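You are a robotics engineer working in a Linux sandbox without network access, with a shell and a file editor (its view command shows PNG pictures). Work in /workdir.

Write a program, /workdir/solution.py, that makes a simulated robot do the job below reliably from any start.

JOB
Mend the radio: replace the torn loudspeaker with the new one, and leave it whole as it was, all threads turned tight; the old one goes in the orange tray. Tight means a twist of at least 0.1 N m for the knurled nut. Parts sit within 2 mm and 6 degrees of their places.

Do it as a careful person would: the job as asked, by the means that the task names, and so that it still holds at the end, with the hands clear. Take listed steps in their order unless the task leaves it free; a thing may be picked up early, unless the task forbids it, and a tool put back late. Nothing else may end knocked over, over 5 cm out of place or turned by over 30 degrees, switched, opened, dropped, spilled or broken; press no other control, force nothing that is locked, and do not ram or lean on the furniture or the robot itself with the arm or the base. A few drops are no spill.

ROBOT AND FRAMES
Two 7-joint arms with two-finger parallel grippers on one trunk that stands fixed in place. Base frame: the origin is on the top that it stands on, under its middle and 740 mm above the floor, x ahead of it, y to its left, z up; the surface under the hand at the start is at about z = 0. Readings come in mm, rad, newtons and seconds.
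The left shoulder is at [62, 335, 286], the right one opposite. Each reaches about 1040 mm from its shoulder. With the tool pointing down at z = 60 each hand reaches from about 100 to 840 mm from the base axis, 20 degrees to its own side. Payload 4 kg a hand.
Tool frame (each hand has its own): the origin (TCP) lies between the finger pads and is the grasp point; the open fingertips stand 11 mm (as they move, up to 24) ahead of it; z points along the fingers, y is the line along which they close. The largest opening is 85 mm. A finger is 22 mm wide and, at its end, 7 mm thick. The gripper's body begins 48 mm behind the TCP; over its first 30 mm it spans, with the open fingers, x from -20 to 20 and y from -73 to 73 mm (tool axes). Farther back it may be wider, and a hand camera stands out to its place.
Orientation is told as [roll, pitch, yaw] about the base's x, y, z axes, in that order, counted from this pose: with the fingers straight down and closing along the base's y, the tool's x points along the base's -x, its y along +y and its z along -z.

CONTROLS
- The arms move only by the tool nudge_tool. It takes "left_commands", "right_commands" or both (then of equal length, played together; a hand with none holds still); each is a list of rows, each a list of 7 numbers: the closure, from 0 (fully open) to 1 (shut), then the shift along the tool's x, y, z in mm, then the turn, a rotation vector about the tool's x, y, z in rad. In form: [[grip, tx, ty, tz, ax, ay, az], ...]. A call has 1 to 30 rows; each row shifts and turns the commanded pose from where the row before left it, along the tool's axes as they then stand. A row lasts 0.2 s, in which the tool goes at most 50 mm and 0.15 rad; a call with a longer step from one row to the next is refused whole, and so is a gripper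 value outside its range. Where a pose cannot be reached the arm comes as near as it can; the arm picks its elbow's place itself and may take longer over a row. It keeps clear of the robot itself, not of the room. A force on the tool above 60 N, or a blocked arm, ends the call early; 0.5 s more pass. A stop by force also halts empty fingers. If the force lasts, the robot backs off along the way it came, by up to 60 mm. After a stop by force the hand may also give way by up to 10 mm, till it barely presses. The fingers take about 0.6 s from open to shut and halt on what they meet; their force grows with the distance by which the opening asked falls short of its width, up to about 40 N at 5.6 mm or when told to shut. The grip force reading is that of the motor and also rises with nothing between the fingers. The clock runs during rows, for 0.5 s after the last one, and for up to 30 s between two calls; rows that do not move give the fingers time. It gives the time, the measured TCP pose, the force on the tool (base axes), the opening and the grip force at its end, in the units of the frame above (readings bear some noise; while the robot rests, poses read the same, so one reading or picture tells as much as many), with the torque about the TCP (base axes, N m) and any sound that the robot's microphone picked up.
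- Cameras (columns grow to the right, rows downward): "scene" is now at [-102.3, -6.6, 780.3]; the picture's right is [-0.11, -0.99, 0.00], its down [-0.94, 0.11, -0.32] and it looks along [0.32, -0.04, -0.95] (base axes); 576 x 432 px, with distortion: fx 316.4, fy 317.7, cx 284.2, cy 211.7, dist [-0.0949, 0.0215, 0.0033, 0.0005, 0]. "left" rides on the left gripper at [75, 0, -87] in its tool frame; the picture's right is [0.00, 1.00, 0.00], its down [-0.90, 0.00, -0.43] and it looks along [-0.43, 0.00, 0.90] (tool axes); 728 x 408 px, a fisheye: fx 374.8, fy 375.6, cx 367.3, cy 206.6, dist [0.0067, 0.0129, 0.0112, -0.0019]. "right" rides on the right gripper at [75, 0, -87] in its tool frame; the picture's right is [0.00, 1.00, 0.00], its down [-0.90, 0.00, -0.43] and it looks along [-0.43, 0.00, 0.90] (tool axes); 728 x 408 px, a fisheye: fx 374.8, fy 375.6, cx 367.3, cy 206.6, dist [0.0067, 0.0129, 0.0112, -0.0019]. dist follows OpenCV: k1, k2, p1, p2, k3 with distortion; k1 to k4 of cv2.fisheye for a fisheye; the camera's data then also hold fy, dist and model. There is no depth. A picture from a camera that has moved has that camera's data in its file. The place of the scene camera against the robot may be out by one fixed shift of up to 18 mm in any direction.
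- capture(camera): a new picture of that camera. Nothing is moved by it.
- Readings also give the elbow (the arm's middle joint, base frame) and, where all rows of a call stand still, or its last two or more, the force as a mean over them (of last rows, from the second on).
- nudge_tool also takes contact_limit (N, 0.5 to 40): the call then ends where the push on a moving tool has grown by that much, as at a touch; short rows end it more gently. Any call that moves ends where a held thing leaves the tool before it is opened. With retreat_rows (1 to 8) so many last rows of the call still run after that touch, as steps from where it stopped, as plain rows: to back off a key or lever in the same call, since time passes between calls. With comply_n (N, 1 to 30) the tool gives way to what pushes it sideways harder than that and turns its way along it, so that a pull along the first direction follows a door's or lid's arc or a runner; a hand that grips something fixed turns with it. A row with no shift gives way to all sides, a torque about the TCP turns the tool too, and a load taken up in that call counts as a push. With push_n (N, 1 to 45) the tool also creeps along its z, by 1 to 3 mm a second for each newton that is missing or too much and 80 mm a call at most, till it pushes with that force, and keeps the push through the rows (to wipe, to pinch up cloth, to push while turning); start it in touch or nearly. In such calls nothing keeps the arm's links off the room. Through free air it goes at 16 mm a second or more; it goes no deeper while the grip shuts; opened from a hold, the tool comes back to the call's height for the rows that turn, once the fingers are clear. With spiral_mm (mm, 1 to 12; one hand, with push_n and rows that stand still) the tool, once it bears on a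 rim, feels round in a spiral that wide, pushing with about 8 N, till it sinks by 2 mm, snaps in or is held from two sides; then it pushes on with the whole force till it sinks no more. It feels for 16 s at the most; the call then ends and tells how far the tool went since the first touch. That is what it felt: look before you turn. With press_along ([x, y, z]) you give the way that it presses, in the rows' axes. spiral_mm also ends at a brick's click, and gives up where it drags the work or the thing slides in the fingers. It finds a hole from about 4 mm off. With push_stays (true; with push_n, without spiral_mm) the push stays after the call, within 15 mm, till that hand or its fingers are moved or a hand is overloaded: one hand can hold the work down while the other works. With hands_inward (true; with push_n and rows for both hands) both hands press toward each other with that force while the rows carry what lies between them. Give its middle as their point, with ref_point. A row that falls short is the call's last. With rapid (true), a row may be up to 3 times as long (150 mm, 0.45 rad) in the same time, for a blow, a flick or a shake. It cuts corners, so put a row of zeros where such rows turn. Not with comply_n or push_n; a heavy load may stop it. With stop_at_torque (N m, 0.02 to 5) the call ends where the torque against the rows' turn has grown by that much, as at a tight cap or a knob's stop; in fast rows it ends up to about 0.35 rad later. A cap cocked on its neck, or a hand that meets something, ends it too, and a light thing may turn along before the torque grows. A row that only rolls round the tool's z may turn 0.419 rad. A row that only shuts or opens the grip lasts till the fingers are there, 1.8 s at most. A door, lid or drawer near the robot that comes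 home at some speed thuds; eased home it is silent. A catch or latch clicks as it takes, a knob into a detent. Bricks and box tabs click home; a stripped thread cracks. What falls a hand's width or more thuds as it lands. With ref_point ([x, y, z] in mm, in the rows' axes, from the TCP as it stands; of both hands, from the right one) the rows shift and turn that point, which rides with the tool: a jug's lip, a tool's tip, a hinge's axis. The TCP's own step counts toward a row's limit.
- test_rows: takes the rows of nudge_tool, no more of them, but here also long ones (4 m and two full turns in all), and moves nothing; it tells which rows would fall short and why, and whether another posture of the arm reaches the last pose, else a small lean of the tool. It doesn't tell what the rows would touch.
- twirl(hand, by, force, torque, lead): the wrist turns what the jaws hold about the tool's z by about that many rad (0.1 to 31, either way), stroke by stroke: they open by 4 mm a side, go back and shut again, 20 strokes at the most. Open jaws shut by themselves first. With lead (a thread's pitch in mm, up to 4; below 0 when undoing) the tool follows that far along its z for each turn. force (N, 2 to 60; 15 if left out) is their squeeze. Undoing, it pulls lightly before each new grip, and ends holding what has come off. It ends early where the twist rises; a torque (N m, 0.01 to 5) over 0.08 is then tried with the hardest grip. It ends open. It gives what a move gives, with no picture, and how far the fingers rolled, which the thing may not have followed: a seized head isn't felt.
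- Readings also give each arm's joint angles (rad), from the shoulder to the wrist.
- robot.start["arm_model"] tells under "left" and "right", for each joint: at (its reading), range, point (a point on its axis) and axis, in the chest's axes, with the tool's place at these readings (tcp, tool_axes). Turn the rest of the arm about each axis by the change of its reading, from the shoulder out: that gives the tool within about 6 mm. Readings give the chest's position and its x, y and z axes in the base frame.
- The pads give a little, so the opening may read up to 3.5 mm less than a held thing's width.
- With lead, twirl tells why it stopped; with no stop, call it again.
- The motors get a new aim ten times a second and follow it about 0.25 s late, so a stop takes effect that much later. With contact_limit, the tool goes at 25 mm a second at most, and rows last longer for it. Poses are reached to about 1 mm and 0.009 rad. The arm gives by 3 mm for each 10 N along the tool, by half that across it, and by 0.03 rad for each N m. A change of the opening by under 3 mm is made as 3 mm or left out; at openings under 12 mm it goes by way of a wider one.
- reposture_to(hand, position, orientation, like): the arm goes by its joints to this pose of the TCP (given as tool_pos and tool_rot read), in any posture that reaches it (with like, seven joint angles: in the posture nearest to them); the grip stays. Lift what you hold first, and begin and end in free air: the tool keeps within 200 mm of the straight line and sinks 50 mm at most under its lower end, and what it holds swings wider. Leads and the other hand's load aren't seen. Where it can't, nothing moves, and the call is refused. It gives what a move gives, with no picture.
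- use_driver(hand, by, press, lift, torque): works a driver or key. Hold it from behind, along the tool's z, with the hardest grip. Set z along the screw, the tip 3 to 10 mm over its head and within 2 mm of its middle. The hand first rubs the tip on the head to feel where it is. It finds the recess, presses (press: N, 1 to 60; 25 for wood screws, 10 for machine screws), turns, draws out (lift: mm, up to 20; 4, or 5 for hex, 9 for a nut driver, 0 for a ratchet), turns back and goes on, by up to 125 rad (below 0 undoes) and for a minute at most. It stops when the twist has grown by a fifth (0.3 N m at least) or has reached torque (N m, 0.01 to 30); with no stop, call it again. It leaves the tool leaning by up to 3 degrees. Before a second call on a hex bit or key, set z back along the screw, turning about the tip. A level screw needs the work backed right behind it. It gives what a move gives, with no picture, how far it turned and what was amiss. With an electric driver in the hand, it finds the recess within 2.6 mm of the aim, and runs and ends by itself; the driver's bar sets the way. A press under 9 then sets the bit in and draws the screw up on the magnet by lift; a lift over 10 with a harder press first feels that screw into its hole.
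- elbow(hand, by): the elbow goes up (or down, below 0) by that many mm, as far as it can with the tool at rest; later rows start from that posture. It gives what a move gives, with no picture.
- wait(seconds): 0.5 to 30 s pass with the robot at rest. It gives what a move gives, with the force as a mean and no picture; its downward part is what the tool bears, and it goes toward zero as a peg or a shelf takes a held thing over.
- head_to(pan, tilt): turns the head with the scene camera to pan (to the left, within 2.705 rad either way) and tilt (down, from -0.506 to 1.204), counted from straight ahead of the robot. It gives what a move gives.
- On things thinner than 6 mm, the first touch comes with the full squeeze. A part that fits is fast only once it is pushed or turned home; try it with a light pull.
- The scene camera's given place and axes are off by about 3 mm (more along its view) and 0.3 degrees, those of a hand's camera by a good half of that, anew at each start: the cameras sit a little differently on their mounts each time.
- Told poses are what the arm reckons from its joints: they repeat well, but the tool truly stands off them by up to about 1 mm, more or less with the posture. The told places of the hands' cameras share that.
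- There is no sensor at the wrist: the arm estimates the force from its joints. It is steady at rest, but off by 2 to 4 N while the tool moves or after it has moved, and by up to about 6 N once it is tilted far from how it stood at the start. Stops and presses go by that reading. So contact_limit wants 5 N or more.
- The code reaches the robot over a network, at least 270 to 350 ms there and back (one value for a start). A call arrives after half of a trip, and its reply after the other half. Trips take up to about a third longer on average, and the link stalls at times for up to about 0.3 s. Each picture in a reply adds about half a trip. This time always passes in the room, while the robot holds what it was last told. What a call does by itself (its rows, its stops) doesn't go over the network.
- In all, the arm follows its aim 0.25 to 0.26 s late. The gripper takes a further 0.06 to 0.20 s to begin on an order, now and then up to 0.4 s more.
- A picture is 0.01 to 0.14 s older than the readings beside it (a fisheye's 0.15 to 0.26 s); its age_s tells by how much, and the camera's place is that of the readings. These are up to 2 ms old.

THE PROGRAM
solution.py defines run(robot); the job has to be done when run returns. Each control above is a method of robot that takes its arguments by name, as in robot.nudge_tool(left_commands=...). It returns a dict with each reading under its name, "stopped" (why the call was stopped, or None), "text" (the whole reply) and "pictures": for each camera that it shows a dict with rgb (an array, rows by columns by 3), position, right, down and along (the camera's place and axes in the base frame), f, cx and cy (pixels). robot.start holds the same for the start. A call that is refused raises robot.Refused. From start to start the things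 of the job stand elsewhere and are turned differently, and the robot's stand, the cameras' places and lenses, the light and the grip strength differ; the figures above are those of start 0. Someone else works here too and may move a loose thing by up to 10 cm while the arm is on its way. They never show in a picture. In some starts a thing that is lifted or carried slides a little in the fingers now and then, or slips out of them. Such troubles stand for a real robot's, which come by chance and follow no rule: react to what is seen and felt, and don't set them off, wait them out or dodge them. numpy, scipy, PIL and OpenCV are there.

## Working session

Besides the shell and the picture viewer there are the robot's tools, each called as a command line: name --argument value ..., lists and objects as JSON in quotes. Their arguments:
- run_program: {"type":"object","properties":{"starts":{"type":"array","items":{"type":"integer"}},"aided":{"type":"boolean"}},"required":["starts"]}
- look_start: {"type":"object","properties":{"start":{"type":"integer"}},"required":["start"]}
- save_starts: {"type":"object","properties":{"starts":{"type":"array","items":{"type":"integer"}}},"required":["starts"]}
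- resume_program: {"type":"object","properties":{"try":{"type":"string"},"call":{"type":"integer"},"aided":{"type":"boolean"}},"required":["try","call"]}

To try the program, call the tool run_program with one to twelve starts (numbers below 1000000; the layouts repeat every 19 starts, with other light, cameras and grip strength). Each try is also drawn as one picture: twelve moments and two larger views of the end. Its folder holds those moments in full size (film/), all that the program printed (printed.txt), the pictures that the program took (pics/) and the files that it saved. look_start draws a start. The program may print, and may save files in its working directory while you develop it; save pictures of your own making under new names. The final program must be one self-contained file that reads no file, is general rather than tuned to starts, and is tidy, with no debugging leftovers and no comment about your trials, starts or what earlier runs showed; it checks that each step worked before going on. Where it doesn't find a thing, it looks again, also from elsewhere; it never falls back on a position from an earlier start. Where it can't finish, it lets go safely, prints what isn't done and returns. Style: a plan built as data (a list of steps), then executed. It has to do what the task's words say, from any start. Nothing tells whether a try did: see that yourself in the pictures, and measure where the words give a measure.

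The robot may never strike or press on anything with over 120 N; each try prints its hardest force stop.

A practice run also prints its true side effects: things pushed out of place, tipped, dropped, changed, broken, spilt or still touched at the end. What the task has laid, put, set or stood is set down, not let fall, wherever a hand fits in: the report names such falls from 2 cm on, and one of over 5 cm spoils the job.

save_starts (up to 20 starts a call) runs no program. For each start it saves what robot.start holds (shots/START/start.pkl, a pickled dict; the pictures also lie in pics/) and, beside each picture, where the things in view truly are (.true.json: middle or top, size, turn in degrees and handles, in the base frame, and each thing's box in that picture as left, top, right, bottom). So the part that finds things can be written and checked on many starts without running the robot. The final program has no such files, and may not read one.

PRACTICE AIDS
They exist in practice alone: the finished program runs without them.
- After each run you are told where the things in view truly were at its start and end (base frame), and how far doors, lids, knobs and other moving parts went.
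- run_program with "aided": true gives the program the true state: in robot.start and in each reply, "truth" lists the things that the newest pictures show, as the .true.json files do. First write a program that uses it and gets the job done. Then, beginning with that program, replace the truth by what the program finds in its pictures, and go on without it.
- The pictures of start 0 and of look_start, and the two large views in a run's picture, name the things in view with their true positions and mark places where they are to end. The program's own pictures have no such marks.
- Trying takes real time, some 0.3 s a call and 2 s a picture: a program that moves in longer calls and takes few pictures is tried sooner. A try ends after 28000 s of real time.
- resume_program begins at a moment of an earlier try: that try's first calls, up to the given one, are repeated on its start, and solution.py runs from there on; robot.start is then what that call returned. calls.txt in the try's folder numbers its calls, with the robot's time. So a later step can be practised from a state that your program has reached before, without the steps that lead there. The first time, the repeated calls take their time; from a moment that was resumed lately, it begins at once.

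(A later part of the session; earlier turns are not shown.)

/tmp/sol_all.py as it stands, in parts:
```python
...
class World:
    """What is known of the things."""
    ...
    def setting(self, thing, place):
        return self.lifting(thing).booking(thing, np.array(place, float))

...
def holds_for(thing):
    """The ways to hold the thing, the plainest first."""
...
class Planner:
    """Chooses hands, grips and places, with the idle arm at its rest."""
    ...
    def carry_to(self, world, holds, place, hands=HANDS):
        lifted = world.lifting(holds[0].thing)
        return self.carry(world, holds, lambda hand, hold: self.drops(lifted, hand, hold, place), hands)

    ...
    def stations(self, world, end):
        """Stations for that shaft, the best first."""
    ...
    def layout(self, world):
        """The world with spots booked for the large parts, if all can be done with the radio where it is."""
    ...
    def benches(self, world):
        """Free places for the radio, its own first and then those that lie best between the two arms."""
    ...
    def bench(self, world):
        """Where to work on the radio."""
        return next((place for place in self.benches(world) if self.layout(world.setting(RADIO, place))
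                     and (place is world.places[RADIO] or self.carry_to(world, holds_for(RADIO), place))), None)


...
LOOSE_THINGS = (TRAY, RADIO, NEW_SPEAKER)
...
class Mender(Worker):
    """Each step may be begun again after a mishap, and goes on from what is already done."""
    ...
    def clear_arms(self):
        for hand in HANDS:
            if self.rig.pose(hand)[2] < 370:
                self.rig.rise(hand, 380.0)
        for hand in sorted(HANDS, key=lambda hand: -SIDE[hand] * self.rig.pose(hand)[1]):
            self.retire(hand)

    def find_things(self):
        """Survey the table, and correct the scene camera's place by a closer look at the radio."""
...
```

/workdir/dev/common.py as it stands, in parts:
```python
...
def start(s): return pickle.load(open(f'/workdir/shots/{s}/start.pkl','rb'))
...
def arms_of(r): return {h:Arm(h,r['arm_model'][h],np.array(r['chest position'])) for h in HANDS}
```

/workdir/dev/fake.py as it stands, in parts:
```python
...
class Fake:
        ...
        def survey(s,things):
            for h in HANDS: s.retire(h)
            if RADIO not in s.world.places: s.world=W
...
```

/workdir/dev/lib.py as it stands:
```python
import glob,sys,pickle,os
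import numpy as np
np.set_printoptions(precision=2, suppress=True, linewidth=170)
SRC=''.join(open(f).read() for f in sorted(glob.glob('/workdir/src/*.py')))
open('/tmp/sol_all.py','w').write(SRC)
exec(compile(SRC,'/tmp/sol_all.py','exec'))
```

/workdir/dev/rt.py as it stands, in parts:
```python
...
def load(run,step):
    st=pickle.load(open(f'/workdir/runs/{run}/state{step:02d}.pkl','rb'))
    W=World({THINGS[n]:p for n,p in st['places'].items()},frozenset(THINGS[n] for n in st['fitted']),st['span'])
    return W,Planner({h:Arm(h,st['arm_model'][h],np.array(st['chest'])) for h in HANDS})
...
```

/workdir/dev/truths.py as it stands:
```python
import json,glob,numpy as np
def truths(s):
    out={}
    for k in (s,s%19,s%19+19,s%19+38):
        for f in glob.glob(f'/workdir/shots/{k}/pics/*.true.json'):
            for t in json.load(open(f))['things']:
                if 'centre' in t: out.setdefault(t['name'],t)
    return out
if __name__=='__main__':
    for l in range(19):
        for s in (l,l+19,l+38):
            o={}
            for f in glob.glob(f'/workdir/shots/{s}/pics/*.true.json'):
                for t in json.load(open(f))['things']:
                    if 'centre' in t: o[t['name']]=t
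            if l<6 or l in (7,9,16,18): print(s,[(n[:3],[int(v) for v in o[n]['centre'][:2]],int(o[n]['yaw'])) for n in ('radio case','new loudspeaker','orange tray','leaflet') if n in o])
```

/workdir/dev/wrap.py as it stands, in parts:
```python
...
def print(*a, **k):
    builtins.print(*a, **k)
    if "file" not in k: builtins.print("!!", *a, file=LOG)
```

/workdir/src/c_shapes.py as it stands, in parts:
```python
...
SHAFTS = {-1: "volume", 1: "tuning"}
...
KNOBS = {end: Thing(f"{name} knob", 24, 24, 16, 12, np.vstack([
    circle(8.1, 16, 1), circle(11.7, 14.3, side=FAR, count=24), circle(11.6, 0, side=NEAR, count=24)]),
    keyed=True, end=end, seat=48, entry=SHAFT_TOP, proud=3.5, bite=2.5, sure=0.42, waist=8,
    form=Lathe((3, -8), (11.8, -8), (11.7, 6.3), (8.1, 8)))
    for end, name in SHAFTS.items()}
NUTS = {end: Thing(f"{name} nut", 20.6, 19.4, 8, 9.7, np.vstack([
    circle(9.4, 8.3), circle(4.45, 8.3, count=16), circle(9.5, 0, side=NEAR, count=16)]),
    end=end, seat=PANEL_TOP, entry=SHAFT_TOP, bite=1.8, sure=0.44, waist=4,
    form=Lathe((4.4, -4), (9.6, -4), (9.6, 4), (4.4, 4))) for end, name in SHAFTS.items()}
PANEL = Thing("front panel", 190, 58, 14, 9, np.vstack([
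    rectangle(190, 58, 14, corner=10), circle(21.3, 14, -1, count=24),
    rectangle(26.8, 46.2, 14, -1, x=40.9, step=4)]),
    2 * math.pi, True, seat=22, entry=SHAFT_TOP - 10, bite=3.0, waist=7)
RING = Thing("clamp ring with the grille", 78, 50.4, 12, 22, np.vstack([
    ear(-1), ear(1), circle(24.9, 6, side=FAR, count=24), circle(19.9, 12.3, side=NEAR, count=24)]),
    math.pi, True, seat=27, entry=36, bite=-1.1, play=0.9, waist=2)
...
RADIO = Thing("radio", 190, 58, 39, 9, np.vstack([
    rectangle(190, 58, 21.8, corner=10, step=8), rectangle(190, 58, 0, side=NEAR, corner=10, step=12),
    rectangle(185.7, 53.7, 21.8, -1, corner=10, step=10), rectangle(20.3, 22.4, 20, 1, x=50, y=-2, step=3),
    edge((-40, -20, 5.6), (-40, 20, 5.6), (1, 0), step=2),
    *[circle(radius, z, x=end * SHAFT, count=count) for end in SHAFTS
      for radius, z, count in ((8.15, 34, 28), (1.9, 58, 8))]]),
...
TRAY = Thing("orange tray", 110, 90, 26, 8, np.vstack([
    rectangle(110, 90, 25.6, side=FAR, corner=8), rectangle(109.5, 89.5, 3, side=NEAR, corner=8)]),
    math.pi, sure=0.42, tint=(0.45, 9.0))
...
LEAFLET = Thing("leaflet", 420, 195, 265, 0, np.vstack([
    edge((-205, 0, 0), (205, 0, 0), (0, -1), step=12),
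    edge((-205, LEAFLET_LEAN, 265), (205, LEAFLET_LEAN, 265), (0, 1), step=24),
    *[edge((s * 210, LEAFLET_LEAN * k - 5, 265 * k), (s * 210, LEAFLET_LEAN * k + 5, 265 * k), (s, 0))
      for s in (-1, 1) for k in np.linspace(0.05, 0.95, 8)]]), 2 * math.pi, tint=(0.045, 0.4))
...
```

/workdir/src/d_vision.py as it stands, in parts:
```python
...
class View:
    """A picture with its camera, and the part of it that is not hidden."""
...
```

View /workdir/runs/038_start102/pics/011_scene.png

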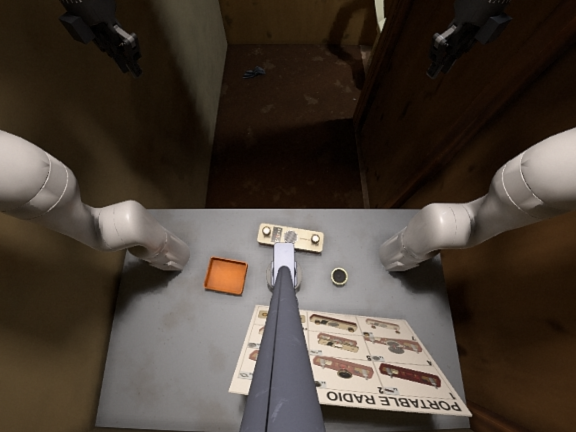

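```bash
cd /workdir/dev && cat common.py; cat ../runs/038_start102/pics/011_scene.json; ls ../shots | tr '\n' ' '; grep -l "" ../runs/*/printed.txt | sed 's/.*runs.//; s/.printed.txt//' | tr '\n' ' '
```

```text
from lib import *
import time,json
from truths import truths
def T(tr,name): return [t for t in tr if t['name']==name and 'centre' in t]
def start(s): return pickle.load(open(f'/workdir/shots/{s}/start.pkl','rb'))
REV={7:((-102,-140,84),(0,165,90),215),9:((-68,24,90),None,310),16:((-66,-7,90),(97,128,-68),315),18:((-127,135,90),None,265)}
def true_world(s):
    tr=truths(s); L=s%19; P={}
    def pl(t): return np.array([*t['centre'][:2],0,math.radians(t['yaw'])])
    P[RADIO]=pl(tr['radio case']); P[NEW_SPEAKER]=pl(tr['new loudspeaker'])
    if 'orange tray' in tr: P[TRAY]=pl(tr['orange tray'])
    else:
        x,y,a=REV[L][1] if L in REV else (135,-140,-90); P[TRAY]=np.array([x,y,0,math.radians(a)])
    if L in REV:
        x,y,a=REV[L][0]; P[LEAFLET]=np.array([x,y,0,math.radians(a)]); span=(x,REV[L][2])
    else:
        p=pl(tr['leaflet']); p[:2]-=heading(p[3]+math.pi/2)*96.5; P[LEAFLET]=p; span=(-50,p[0]+60)
    return World(P,frozenset([PANEL,RING,OLD_SPEAKER,*KNOBS.values(),*NUTS.values()]),span)
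def arms_of(r): return {h:Arm(h,r['arm_model'][h],np.array(r['chest position'])) for h in HANDS}
{"position": [-97.6, 0.1, 783.2], "right": [0.0009, -1.0, 0.0], "down": [-0.932, -0.0008, -0.3624], "along": [0.3624, 0.0003, -0.932], "f": 263.0, "cx": 284.2, "cy": 211.7, "fy": 264.0, "dist": [-0.0949, 0.0215, 0.0033, 0.0005, 0], "model": "radial", "age_s": 0.105}0 1 10 11 12 13 14 15 16 17 18 19 2 20 21 22 23 24 25 26 27 28 29 3 30 31 32 33 34 35 36 37 38 39 4 40 41 42 43 44 45 46 47 48 49 5 50 51 52 53 54 55 56 6 7 8 9 003_start5 004_start8 005_start0 006_start0 007_start0 008_start0 009_start0 010_start0 011_start0 012_start0 013_start0 014_start0 015_start0 016_start0 017_start0 018_start0 019_start0 020_start0 020_start16 023_start15 023_start22 023_start38 023_start47 025_start0 025_start1 025_start15 025_start7 026_start0 027_start0 027_start1 027_start15 027_start7 028_start1 028_start10 028_start11 028_start12 028_start15 028_start2 028_start3 028_start4 028_start5 028_start6 028_start8 028_start9 029_start13 029_start14 029_start16 029_start17 029_start18 029_start19 029_start20 029_start21 029_start22 029_start23 029_start24 029_start25 030_start12 030_start14 030_start21 031_start1 031_start2 031_start3 031_start4 031_start5 031_start6 031_start8 031_start9 032_start9 033_start9 034_start2 035_start8 036_start2 037_start4 038_start100 038_start101 038_start102 038_start103 038_start104 038_start105 038_start106 038_start107 038_start108 038_start109 
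```

save_starts --starts '[102,106]'

```text
shots/102: start.pkl, pics/000_scene.true.json, pics/000_right.true.json, pics/000_left.true.json
shots/106: start.pkl, pics/000_scene.true.json, pics/000_right.true.json, pics/000_left.true.json
```

```bash
cd /workdir/dev && cat > r102.py <<'EOF'
from common import *
import fake
from PIL import Image
def pic(run,name):
    d=json.load(open(f'/workdir/runs/{run}/pics/{name}.json')); d['rgb']=np.array(Image.open(f'/workdir/runs/{run}/pics/{name}.png').convert('RGB')); return d
class F(fake.Fake):
    def capture(s,camera):
        n=s.q.pop(0); assert camera in n,(camera,n); return {'pictures':{camera:pic('038_start102',n)}}
R=F(102,None); R.q=['011_scene','014_right']; m=Mender(R); R.m=m
m.clear_arms(); m.find_things()
print({t.name:p for t,p in m.world.places.items()},m.world.span)
pickle.dump(({t.name:p for t,p in m.world.places.items()},m.world.span),open('/tmp/w102.pkl','wb'))
P=m.planner; W=m.world
for place in P.benches(W):
    t=time.time(); w=W.setting(RADIO,place)
    l=P.layout(w); c=l and P.carry_to(W,holds_for(RADIO),place)
    print(place,[bool(next(P.stations(w,e),None)) for e in SHAFTS],bool(l),bool(c),f'{time.time()-t:.1f}')
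EOF
timeout 250 python3 r102.py | head -70; grep -h "start 7\b" -r ../runs/0*_start7/printed.txt; python3 - <<'EOF'
import pickle,glob
for f in glob.glob('/workdir/runs/027_start7/state0[23].pkl'):
    st=pickle.load(open(f,'rb')); print(f,{k:v.round(2).tolist() for k,v in st['places'].items()},st['span'])
EOF
```

```text
/workdir/runs/027_start7/state03.pkl {'leaflet': [-104.92, -142.9, 0.0, 1.46], 'orange tray': [-1.51, 167.18, 0.0, 1.41], 'new loudspeaker': [-3.79, -161.29, 0.0, 0.0], 'radio': [174.37, -0.84, 0.0, 1.59], 'front panel': [110.08, 150.0, 0.0, 1.31], 'clamp ring with the grille': [80.08, -90.0, 0.0, 2.36]} (np.float64(-144.92132914191967), np.float64(205.85085681442416))
/workdir/runs/027_start7/state02.pkl {'leaflet': [-104.92, -142.9, 0.0, 1.46], 'orange tray': [-1.51, 167.18, 0.0, 1.41], 'radio': [109.34, -19.66, 0.0, 1.41], 'new loudspeaker': [-3.79, -161.29, 0.0, 0.0]} (np.float64(-144.92132914191967), np.float64(205.85085681442416))Traceback (most recent call last):
  File "/workdir/dev/r102.py", line 10, in <module>
    m.clear_arms(); m.find_things()
                    ~~~~~~~~~~~~~^^
  File "/tmp/sol_all.py", line 1980, in find_things
    if not self.see_again(RADIO) or apart(RADIO, rough, self.world.places[RADIO]) > 30:
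           ~~~~~~~~~~~~~~^^^^^^^
  File "/tmp/sol_all.py", line 1717, in see_again
    return any(self.see(view, thing) is not None for view in self.views(self.world.places[thing][:2], 4))
  File "/tmp/sol_all.py", line 1717, in <genexpr>
    return any(self.see(view, thing) is not None for view in self.views(self.world.places[thing][:2], 4))
                                                             ~~~~~~~~~~^^^^^^^^^^^^^^^^^^^^^^^^^^^^^^^^^
  File "/tmp/sol_all.py", line 1713, in views
    yield self.rig.view(hand)
          ~~~~~~~~~~~~~^^^^^^
  File "/tmp/sol_all.py", line 1583, in view
    view = View(self.robot.capture(camera=camera)["pictures"][camera], shift)
                ~~~~~~~~~~~~~~~~~~^^^^^^^^^^^^^^^
  File "/workdir/dev/r102.py", line 8, in capture
    n=s.q.pop(0); assert camera in n,(camera,n); return {'pictures':{camera:pic('038_start102',n)}}
IndexError: pop from empty list
```

```bash
cd /workdir/dev && cat > r102.py <<'EOF'
from common import *
import fake
from PIL import Image
def pic(run,name):
    d=json.load(open(f'/workdir/runs/{run}/pics/{name}.json')); d['rgb']=np.array(Image.open(f'/workdir/runs/{run}/pics/{name}.png').convert('RGB')); return d
class F(fake.Fake):
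    def capture(s,camera):
        n=s.q.pop(0); assert camera in n,(camera,n); p=pic('038_start102',n); print(n,p['position'],s.p); return {'pictures':{camera:p}}
_b=View.best_match
def bm(v,t,o,p,r,tw):
    s=_b(v,t,o,p,r,tw); print('  see',t.name,p,'->',s.place,round(s.score,2),round(s.seen,2)); return s
View.best_match=bm
R=F(102,None); R.q=['011_scene','014_right']; m=Mender(R); R.m=m
m.clear_arms(); m.survey(LOOSE_THINGS); print(m.world.span); R.q=['011_scene','014_right']
m.find_things()
print({t.name:p for t,p in m.world.places.items()},m.world.span)
EOF
timeout 250 python3 r102.py 2>&1| head -70; cat ../runs/038_start102/pics/014_right.json; cat ../shots/102/pics/000_scene.json;  cat ../shots/7/pics/000_scene.json
```

```text
011_scene [-97.6, 0.1, 783.2] {'left': array([360., 320., 420.]), 'right': array([ 360., -320.,  420.])}
  see leaflet [330.     0.     0.    -1.57] -> [167.85  84.34   0.    -2.09] 0.03 0.92
  see leaflet [-150.      0.      0.      1.57] -> [ -95.14 -127.2     0.      1.47] 0.43 0.61
  see orange tray [130.   0.   0.   0.] -> [  5.48 167.96   0.     1.41] 0.64 1.0
  see radio [130.   0.   0.   0.] -> [113.94 -17.     0.     1.41] 0.8 0.83
  see new loudspeaker [130.   0.   0.   0.] -> [   2.88 -155.47    0.      0.  ] 0.71 1.0
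(np.float64(-135.14150224986756), np.float64(209.0))
011_scene [-97.6, 0.1, 783.2] {'left': array([360., 320., 420.]), 'right': array([ 360., -320.,  420.])}
  see orange tray [130.   0.   0.   0.] -> [  5.48 167.96   0.     1.41] 0.64 1.0
  see radio [130.   0.   0.   0.] -> [113.94 -17.     0.     1.41] 0.8 0.83
  see new loudspeaker [130.   0.   0.   0.] -> [   2.88 -155.47    0.      0.  ] 0.71 1.0
014_right [249.4, -16.9, 251.7] {'left': array([360., 320., 420.]), 'right': array([173.94, -17.  , 165.  ])}
  see radio [113.94 -17.     0.     1.41] -> [107.19 -16.     0.     1.42] 0.54 0.71
  see radio [113.94 -17.     0.     1.41] -> [107.18 -16.     0.     1.42] 0.54 0.71
  see radio [113.94 -17.     0.     1.41] -> [107.18 -16.     0.     1.42] 0.54 0.71
Traceback (most recent call last):
  File "/workdir/dev/r102.py", line 15, in <module>
    m.find_things()
    ~~~~~~~~~~~~~^^
  File "/tmp/sol_all.py", line 1980, in find_things
    if not self.see_again(RADIO) or apart(RADIO, rough, self.world.places[RADIO]) > 30:
           ~~~~~~~~~~~~~~^^^^^^^
  File "/tmp/sol_all.py", line 1717, in see_again
    return any(self.see(view, thing) is not None for view in self.views(self.world.places[thing][:2], 4))
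  File "/tmp/sol_all.py", line 1717, in <genexpr>
    return any(self.see(view, thing) is not None for view in self.views(self.world.places[thing][:2], 4))
                                                             ~~~~~~~~~~^^^^^^^^^^^^^^^^^^^^^^^^^^^^^^^^^
  File "/tmp/sol_all.py", line 1713, in views
    yield self.rig.view(hand)
          ~~~~~~~~~~~~~^^^^^^
  File "/tmp/sol_all.py", line 1583, in view
    view = View(self.robot.capture(camera=camera)["pictures"][camera], shift)
                ~~~~~~~~~~~~~~~~~~^^^^^^^^^^^^^^^
  File "/workdir/dev/r102.py", line 8, in capture
    n=s.q.pop(0); assert camera in n,(camera,n); p=pic('038_start102',n); print(n,p['position'],s.p); return {'pictures':{camera:p}}
IndexError: pop from empty list
{"position": [249.4, -16.9, 251.7], "right": [-0.0044, -1.0, 0.0009], "down": [-0.902, 0.0043, 0.4318], "along": [-0.4317, 0.0011, -0.902], "f": 374.8, "cx": 367.3, "cy": 206.6, "fy": 375.6, "dist": [0.0067, 0.0129, 0.0112, -0.0019], "model": "fisheye", "age_s": 0.208}{"position": [-100.2, -17.8, 783.2], "right": [-0.2868, -0.958, 0.0], "down": [-0.8929, 0.2673, -0.3624], "along": [0.3471, -0.1039, -0.932], "f": 263.0, "cx": 284.2, "cy": 211.7, "fy": 264.0, "dist": [-0.0949, 0.0215, 0.0033, 0.0005, 0], "model": "radial", "age_s": 0.109}{"position": [-101.8, -22.6, 783.2], "right": [-0.3607, -0.9327, 0.0], "down": [-0.8693, 0.3362, -0.3624], "along": [0.338, -0.1307, -0.932], "f": 288.1, "cx": 284.2, "cy": 211.7, "fy": 289.2, "dist": [-0.0949, 0.0215, 0.0033, 0.0005, 0], "model": "radial", "age_s": 0.051}
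```

View /workdir/runs/038_start102/pics/014_right.png

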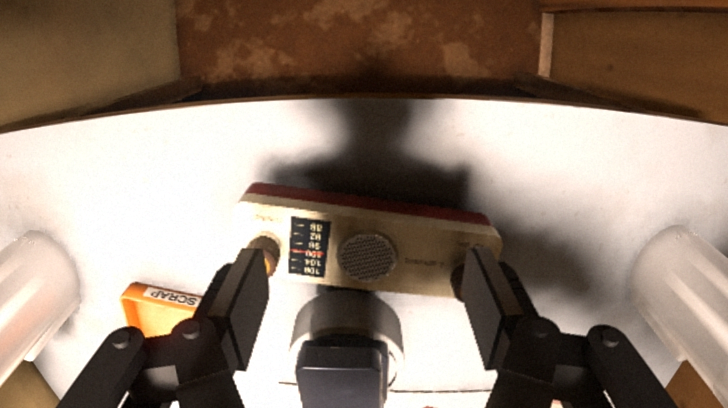

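```bash
cd /workdir/dev && cat > r102.py <<'EOF'
from common import *
P=Planner(arms_of(start(102)))
for dy in (1,-2):
  sh=np.array([-6.75,dy,0,0])
  W=World({LEAFLET:np.array([-95.14,-127.2,0,1.47])+sh,TRAY:np.array([5.48,167.96,0,1.41])+sh,RADIO:np.array([113.94,-17,0,1.42])+sh,NEW_SPEAKER:np.array([2.88,-155.47,0,0])+sh},frozenset([PANEL,RING,OLD_SPEAKER,*KNOBS.values(),*NUTS.values()]),(-141.9,202.25))
  for span in (202.25,206,215):
    t=time.time(); print(dy,span,P.bench(replace(W,span=(-141.9,span))),f'{time.time()-t:.0f}',flush=True)
EOF
timeout 280 python3 r102.py; ls ../runs/038_start106/pics | grep png | tail -22 | tr '\n' ' '; tail -42 ../runs/038_start106/calls.txt | tr '\n' ';'
```

```text
1 202.25 None 6
1 206 [174.     0.     0.     1.57] 1
1 215 [174.     0.     0.     1.57] 1
-2 202.25 None 4
-2 206 [174.     0.     0.     1.57] 1
-2 215 [174.     0.     0.     1.57] 1
154_right.png 156_right.png 185_right.png 190_right.png 192_right.png 197_right.png 205_left.png 207_left.png 213_left.png 218_left.png 224_left.png 230_left.png 235_left.png 244_left.png 250_left.png 255_left.png 264_right.png 266_right.png 268_right.png 271_right.png 273_right.png 275_right.png 190 641.9 s nudge_tool;191 644.0 s nudge_tool;192 644.4 s capture;193 645.8 s nudge_tool;194 649.5 s nudge_tool;195 652.6 s nudge_tool;196 654.4 s nudge_tool;197 655.7 s nudge_tool;198 657.0 s nudge_tool;199 659.2 s nudge_tool;200 659.5 s capture;201 666.4 s nudge_tool;202 668.9 s nudge_tool;203 669.9 s nudge_tool;204 672.6 s nudge_tool;205 675.9 s nudge_tool;206 676.3 s capture;207 677.7 s nudge_tool;208 680.6 s nudge_tool;209 681.6 s nudge_tool;210 685.2 s nudge_tool;211 685.6 s capture;212 692.4 s nudge_tool;213 694.4 s nudge_tool;214 695.6 s nudge_tool;215 696.9 s nudge_tool;216 699.0 s nudge_tool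;217 702.2 s reposture_to;218 706.3 s nudge_tool;219 706.7 s capture;220 710.9 s nudge_tool;221 711.3 s capture;222 714.7 s nudge_tool;223 715.1 s capture;224 750.7 s nudge_tool;225 751.1 s capture;226 754.5 s nudge_tool;227 754.9 s capture;228 758.4 s nudge_tool;229 758.7 s capture;230 760.4 s nudge_tool;231 765.0 s reposture_to;
```

```bash
cd /workdir && cat src/c_shapes.py; cat dev/mont.py
```

```text
# ---------------------------------------------------------------- what the things look like
# An outline is rows of [x, y, z, nx, ny, contrast, side]: points on a thing's edges with their
# outward normals. The contrast is 1 where the inside is brighter, -1 where it is darker and 0 where
# it may be either. Some edges show only on the side that is near to the camera, or far from it.

NEAR, FAR = 1, -1


def edge(a, b, normal, contrast=0, side=0, step=5.0):
    count = max(2, round(math.dist(a, b) / step))
    share = (np.arange(count)[:, None] + 0.5) / count
    points = np.array(a, float) * (1 - share) + np.array(b, float) * share
    return np.c_[points, np.tile([*normal, contrast, side], (count, 1))]


def circle(radius, z, contrast=0, side=0, x=0.0, count=32):
    angles = np.arange(count) * 2 * math.pi / count
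    normals = np.c_[np.cos(angles), np.sin(angles)]
    return np.c_[normals * radius + (x, 0), np.full(count, z), normals, np.tile([contrast, side], (count, 1))]


def rectangle(length, width, z, contrast=0, side=0, x=0.0, y=0.0, corner=1.0, step=5.0):
    a, b = length / 2, width / 2
    rows = [edge((corner - a, s * b, z), (a - corner, s * b, z), (0, s), contrast, side, step) for s in (-1, 1)]
    rows += [edge((s * a, corner - b, z), (s * a, b - corner, z), (s, 0), contrast, side, step / 2) for s in (-1, 1)]
    return np.vstack(rows) + (x, y, 0, 0, 0, 0, 0)


def placed(outline, place):
    turn = turn_z(place[3])
    return np.c_[outline[:, :3] @ turn.T + place[:3], outline[:, 3:5] @ turn[:2, :2].T, outline[:, 5:]]


def ear(end):
    return np.vstack([edge((end * 28, s * 6.15, 3.8), (end * 37.5, s * 6.15, 3.8), (0, s), step=1.6) for s in (-1, 1)]
                     + [edge((end * 39.1, -4.5, 4), (end * 39.1, 4.5, 4), (end, 0), step=1.2),
                        circle(2.1, 4, -1, x=end * 33, count=12)])


def in_sight(rows, eye):
    """Which of the edges show from that point."""
    return rows[:, 6] * (np.sum((eye - rows[:, :3])[:, :2] * rows[:, 3:5], 1) - 15) >= 0


def unit(vectors):
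    return vectors / (np.linalg.norm(vectors, axis=1)[:, None] + 1e-9)


class Lathe:
    """A turned form, given by rows of [radius, height above its waist] from the bottom up."""

    def __init__(self, *profile):
        self.profile = np.array(profile, float)
        self.rims = np.vstack([circle(radius, z, count=round(8 + radius)) for radius, z in profile])
        self.hull = self.rims[:, :3]

    def edges(self, waist, frame, eye):
        eye = (eye - waist) @ frame
        lines = [np.c_[self.hull, -self.rims[:, 4], self.rims[:, 3], 0 * self.rims[:, 2]]]
        for (r0, z0), (r1, z1) in zip(self.profile, self.profile[1:]):
            cosine = (r0 + (r1 - r0) * (eye[2] - z0) / max(z1 - z0, 1e-6)) / math.hypot(*eye[:2])
            for way in (-1, 1) if abs(cosine) < 1 and z1 > z0 + 3 else ():
                out = heading(math.atan2(eye[1], eye[0]) + way * math.acos(cosine))
                a, b = np.r_[out * r0, z0], np.r_[out * r1, z1]
                points = edge(a, b, (0, 0), step=2.0)[:, :3]
                lines.append(np.c_[points, np.tile(b - a, (len(points), 1))])
        points, tangents = np.hsplit(np.vstack(lines), 2)
        rays = unit(eye - points)
        x, y, z = np.moveaxis(points + np.geomspace(1, 40, 12)[:, None, None] * rays, -1, 0)
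        shown = np.all(np.hypot(x, y) > np.interp(z, *self.profile.T[::-1], left=0, right=0) - 0.2, 0)
        normals = unit((np.cross(rays, tangents)[shown] @ frame.T)[:, :2])
        return np.c_[points[shown] @ frame.T + waist, normals, np.zeros((len(normals), 2))]


class Plate:
    """A flat form, given by an outline and the height of its waist in that."""

    def __init__(self, outline, waist):
        self.rows = outline - (0, 0, waist, 0, 0, 0, 0)
        self.hull = np.vstack([self.rows[:, :3], self.rows[:, :3] * (1, 1, 0) - (0, 0, waist)])

    def edges(self, waist, frame, eye):
        rows = self.rows[in_sight(self.rows, (eye - waist) @ frame)]
        return np.c_[rows[:, :3] @ frame.T + waist, unit(rows[:, 3:5] @ frame[:2, :2].T), rows[:, 5:]]


@dataclass(frozen=True, eq=False)
class Tilted:
    """The outline of a form that has these axes, with its waist so high above its place."""
    form: object
    frame: np.ndarray
    waist: float

    def edges(self, place, eye):
        return self.form.edges(place[:3] + (0, 0, self.waist), turn_z(place[3]) @ self.frame, eye)


@dataclass(frozen=True, eq=False)
class Thing:
    name: str
    length: float
    width: float          # what the fingers close on
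    height: float
    corner: float         # radius of its corners, seen from above
    outline: object       # rows of edges, or a tilted form
    period: float = 0.0   # the turn after which it looks the same; 0 if it is round
    keyed: bool = False   # whether it has to go back turned as it was
    end: int = 0          # the shaft that it belongs on
    seat: float = 0.0     # height of its underside in the radio
    entry: float = 0.0    # height of its underside where it may first touch on its way in
    proud: float = 2.0    # how far above its seat it may come to a stop and still be in
    bite: float = 0.0     # height of the fingertips above its underside in a grip
    gape: float = 12.0    # by how much the fingers open wider to take or leave it
    play: float = 5.0     # by how much the fingers may be closer than its width and still hold it
    sure: float = 0.55    # the least score of a sighting that is believed wherever it lies
    tint: tuple = ()      # the range of its colour's warmth against the table's, if it is told by that
    waist: float = 0.0    # height of the point about which it is turned
    form: object = None   # a lathe, if it is turned
    tip: float = 0.0      # by how much it has tipped over
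    upright: object = None   # what it is when it stands free, if it lies askew and needs a rough grip

    @property
    def kind(self):
        return self.upright or self

    @property
    def askew(self):
        return self.upright is not None

    @property
    def frame(self):
        return self.outline.frame if self.askew else np.eye(3)


SHAFTS = {-1: "volume", 1: "tuning"}
SHAFT, SHAFT_TOP = 70.0, 58.0
THREAD_TOP, THREAD_PITCH = 42.0, 1.0
CASE_TOP, PANEL_TOP, KNOB_TOP = 22.0, 36.0, 64.0
TRAY_FLOOR = 4.0
LEAFLET_LEAN = 157.0

KNOBS = {end: Thing(f"{name} knob", 24, 24, 16, 12, np.vstack([
    circle(8.1, 16, 1), circle(11.7, 14.3, side=FAR, count=24), circle(11.6, 0, side=NEAR, count=24)]),
    keyed=True, end=end, seat=48, entry=SHAFT_TOP, proud=3.5, bite=2.5, sure=0.42, waist=8,
    form=Lathe((3, -8), (11.8, -8), (11.7, 6.3), (8.1, 8)))
    for end, name in SHAFTS.items()}
NUTS = {end: Thing(f"{name} nut", 20.6, 19.4, 8, 9.7, np.vstack([
    circle(9.4, 8.3), circle(4.45, 8.3, count=16), circle(9.5, 0, side=NEAR, count=16)]),
    end=end, seat=PANEL_TOP, entry=SHAFT_TOP, bite=1.8, sure=0.44, waist=4,
    form=Lathe((4.4, -4), (9.6, -4), (9.6, 4), (4.4, 4))) for end, name in SHAFTS.items()}
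PANEL = Thing("front panel", 190, 58, 14, 9, np.vstack([
    rectangle(190, 58, 14, corner=10), circle(21.3, 14, -1, count=24),
    rectangle(26.8, 46.2, 14, -1, x=40.9, step=4)]),
    2 * math.pi, True, seat=22, entry=SHAFT_TOP - 10, bite=3.0, waist=7)
RING = Thing("clamp ring with the grille", 78, 50.4, 12, 22, np.vstack([
    ear(-1), ear(1), circle(24.9, 6, side=FAR, count=24), circle(19.9, 12.3, side=NEAR, count=24)]),
    math.pi, True, seat=27, entry=36, bite=-1.1, play=0.9, waist=2)
BARE_RING = replace(RING, name="clamp ring", height=4, play=5.0, sure=0.48, outline=np.vstack([
    ear(-1), ear(1), circle(25.1, 4, side=FAR), circle(25.1, 0, side=NEAR),
    circle(20.1, 4, side=NEAR), circle(20.1, 0, side=FAR)]))
GRILLE = Thing("grille", 49, 41.9, 11, 20, np.vstack([circle(19.9, 11.3, count=48), circle(24.4, 5)]),
               keyed=True, seat=28, entry=36, proud=1.8, bite=6.0, sure=0.42, waist=7,
               form=Lathe((19.5, -7), (19.5, -4), (24.4, -4), (24.4, -2), (19.9, -2), (19.9, 4.3)))
SPEAKERS = OLD_SPEAKER, NEW_SPEAKER = tuple(Thing(f"{age} loudspeaker", 46, 46, 23, 23, np.vstack([
    circle(19.8, 23, -1, count=48), circle(23, 23, side=FAR, count=32)]),
    seat=4, entry=16, proud=4.0, bite=16.5, gape=7.0, sure=0.42, waist=21,
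    form=Lathe((13, -21), (13.5, -11.5), (23, -3.7), (23, 2), (19.8, 2))) for age in ("torn", "new"))
RADIO = Thing("radio", 190, 58, 39, 9, np.vstack([
    rectangle(190, 58, 21.8, corner=10, step=8), rectangle(190, 58, 0, side=NEAR, corner=10, step=12),
    rectangle(185.7, 53.7, 21.8, -1, corner=10, step=10), rectangle(20.3, 22.4, 20, 1, x=50, y=-2, step=3),
    edge((-40, -20, 5.6), (-40, 20, 5.6), (1, 0), step=2),
    *[circle(radius, z, x=end * SHAFT, count=count) for end in SHAFTS
      for radius, z, count in ((8.15, 34, 28), (1.9, 58, 8))]]),
    2 * math.pi, True, bite=9.0)
SOCKET = np.vstack([circle(15, 10.5, count=24),
                    *[rectangle(7.7, 3.6, 13, 1, x=end * 19, corner=0.3, step=2) for end in SHAFTS]])
TRAY = Thing("orange tray", 110, 90, 26, 8, np.vstack([
    rectangle(110, 90, 25.6, side=FAR, corner=8), rectangle(109.5, 89.5, 3, side=NEAR, corner=8)]),
    math.pi, sure=0.42, tint=(0.45, 9.0))
TRAY_RIM = rectangle(104.4, 84.4, 25.6, -1, corner=8)
LEAFLET = Thing("leaflet", 420, 195, 265, 0, np.vstack([
    edge((-205, 0, 0), (205, 0, 0), (0, -1), step=12),
    edge((-205, LEAFLET_LEAN, 265), (205, LEAFLET_LEAN, 265), (0, 1), step=24),
    *[edge((s * 210, LEAFLET_LEAN * k - 5, 265 * k), (s * 210, LEAFLET_LEAN * k + 5, 265 * k), (s, 0))
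      for s in (-1, 1) for k in np.linspace(0.05, 0.95, 8)]]), 2 * math.pi, tint=(0.045, 0.4))


RESTING_TIPS = {**dict.fromkeys(KNOBS.values(), (90, 180)), **dict.fromkeys(NUTS.values(), (90,)),
                **dict.fromkeys(SPEAKERS, (60, 90, 180))}


def form_of(part):
    return part.form or Plate(part.outline, part.waist)


def tip_of(frame):
    return math.acos(np.clip(frame[2, 2], -1, 1))


def leant(pitch, roll=0.0):
    return Rotation.from_rotvec([roll, pitch, 0], degrees=True).as_matrix()


def tilted(part, frame):
    """The part as it lies with these axes."""
    heights, level = form_of(part).hull @ frame[2], bool(part.form) and abs(frame[2, 2]) > 0.998
    return replace(part, outline=Tilted(form_of(part), frame, -heights.min()), height=np.ptp(heights), bite=0.0,
                   waist=-heights.min(), tip=tip_of(frame), period=0.0 if level else 2 * math.pi, keyed=not level,
                   upright=part, gape=Thing.gape, play=part.width - 2.5)


def rests_of(part):
    """The part upright, and as it may rest when it has tipped over."""
    return [part, *(tilted(part, leant(tip)) for tip in RESTING_TIPS.get(part, ()))]


def slants_of(part):
    """A choice of the ways in which the part may lie propped up on something."""
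    if part.form:
        leans = [(tip, 0) for tip in (22, 44, 75, 115, 150) if tip < max(RESTING_TIPS.get(part, [60]))]
    elif part is PANEL:
        leans = itertools.product((-18, -9, 0, 9, 18), (-40, -20, 0, 20, 40))
    else:
        leans = itertools.product((0, 15, 30), (-20, 0, 20))
    return [tilted(part, leant(*lean)) for lean in leans if any(lean)]
import sys,pickle,cv2,numpy as np
def load(f):
    if f.endswith('.pkl'): return pickle.load(open(f,'rb'))['pic']['rgb'][:,:,::-1]
    return cv2.imread(f)
def mont(fs,out,cols=2,scale=1.0,flip=True):
    ims=[]
    for f in fs:
        i=load(f)
        if flip and i.shape[1]==728: i=i[::-1,::-1]
        i=np.ascontiguousarray(i)
        if i.shape[:2]!=(408,728):
            j=np.zeros((408,728,3),np.uint8); k=cv2.resize(i,(int(i.shape[1]*408/i.shape[0]),408)); j[:,:k.shape[1]]=k[:,:728]; i=j
        i=cv2.resize(i,None,fx=scale,fy=scale,interpolation=cv2.INTER_CUBIC)
        cv2.putText(i,f.split('/')[-1],(5,18),0,0.55,(0,255,0),1)
        ims.append(i)
    while len(ims)%cols: ims.append(ims[0]*0)
    cv2.imwrite(out,np.vstack([np.hstack(ims[r:r+cols]) for r in range(0,len(ims),cols)]))
if __name__=='__main__':
    mont(sys.argv[4:],sys.argv[1],int(sys.argv[2]),float(sys.argv[3]))
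```

```bash
cd /workdir/runs/038_start106/pics && python3 ../../../dev/mont.py /tmp/m106.png 2 0.9 235_left.png 244_left.png 264_right.png 271_right.png 273_right.png 275_right.png; sed -n 1,140p ../../../src/d_vision.py | head -5
```

```text
# ---------------------------------------------------------------- seeing

@dataclass
```

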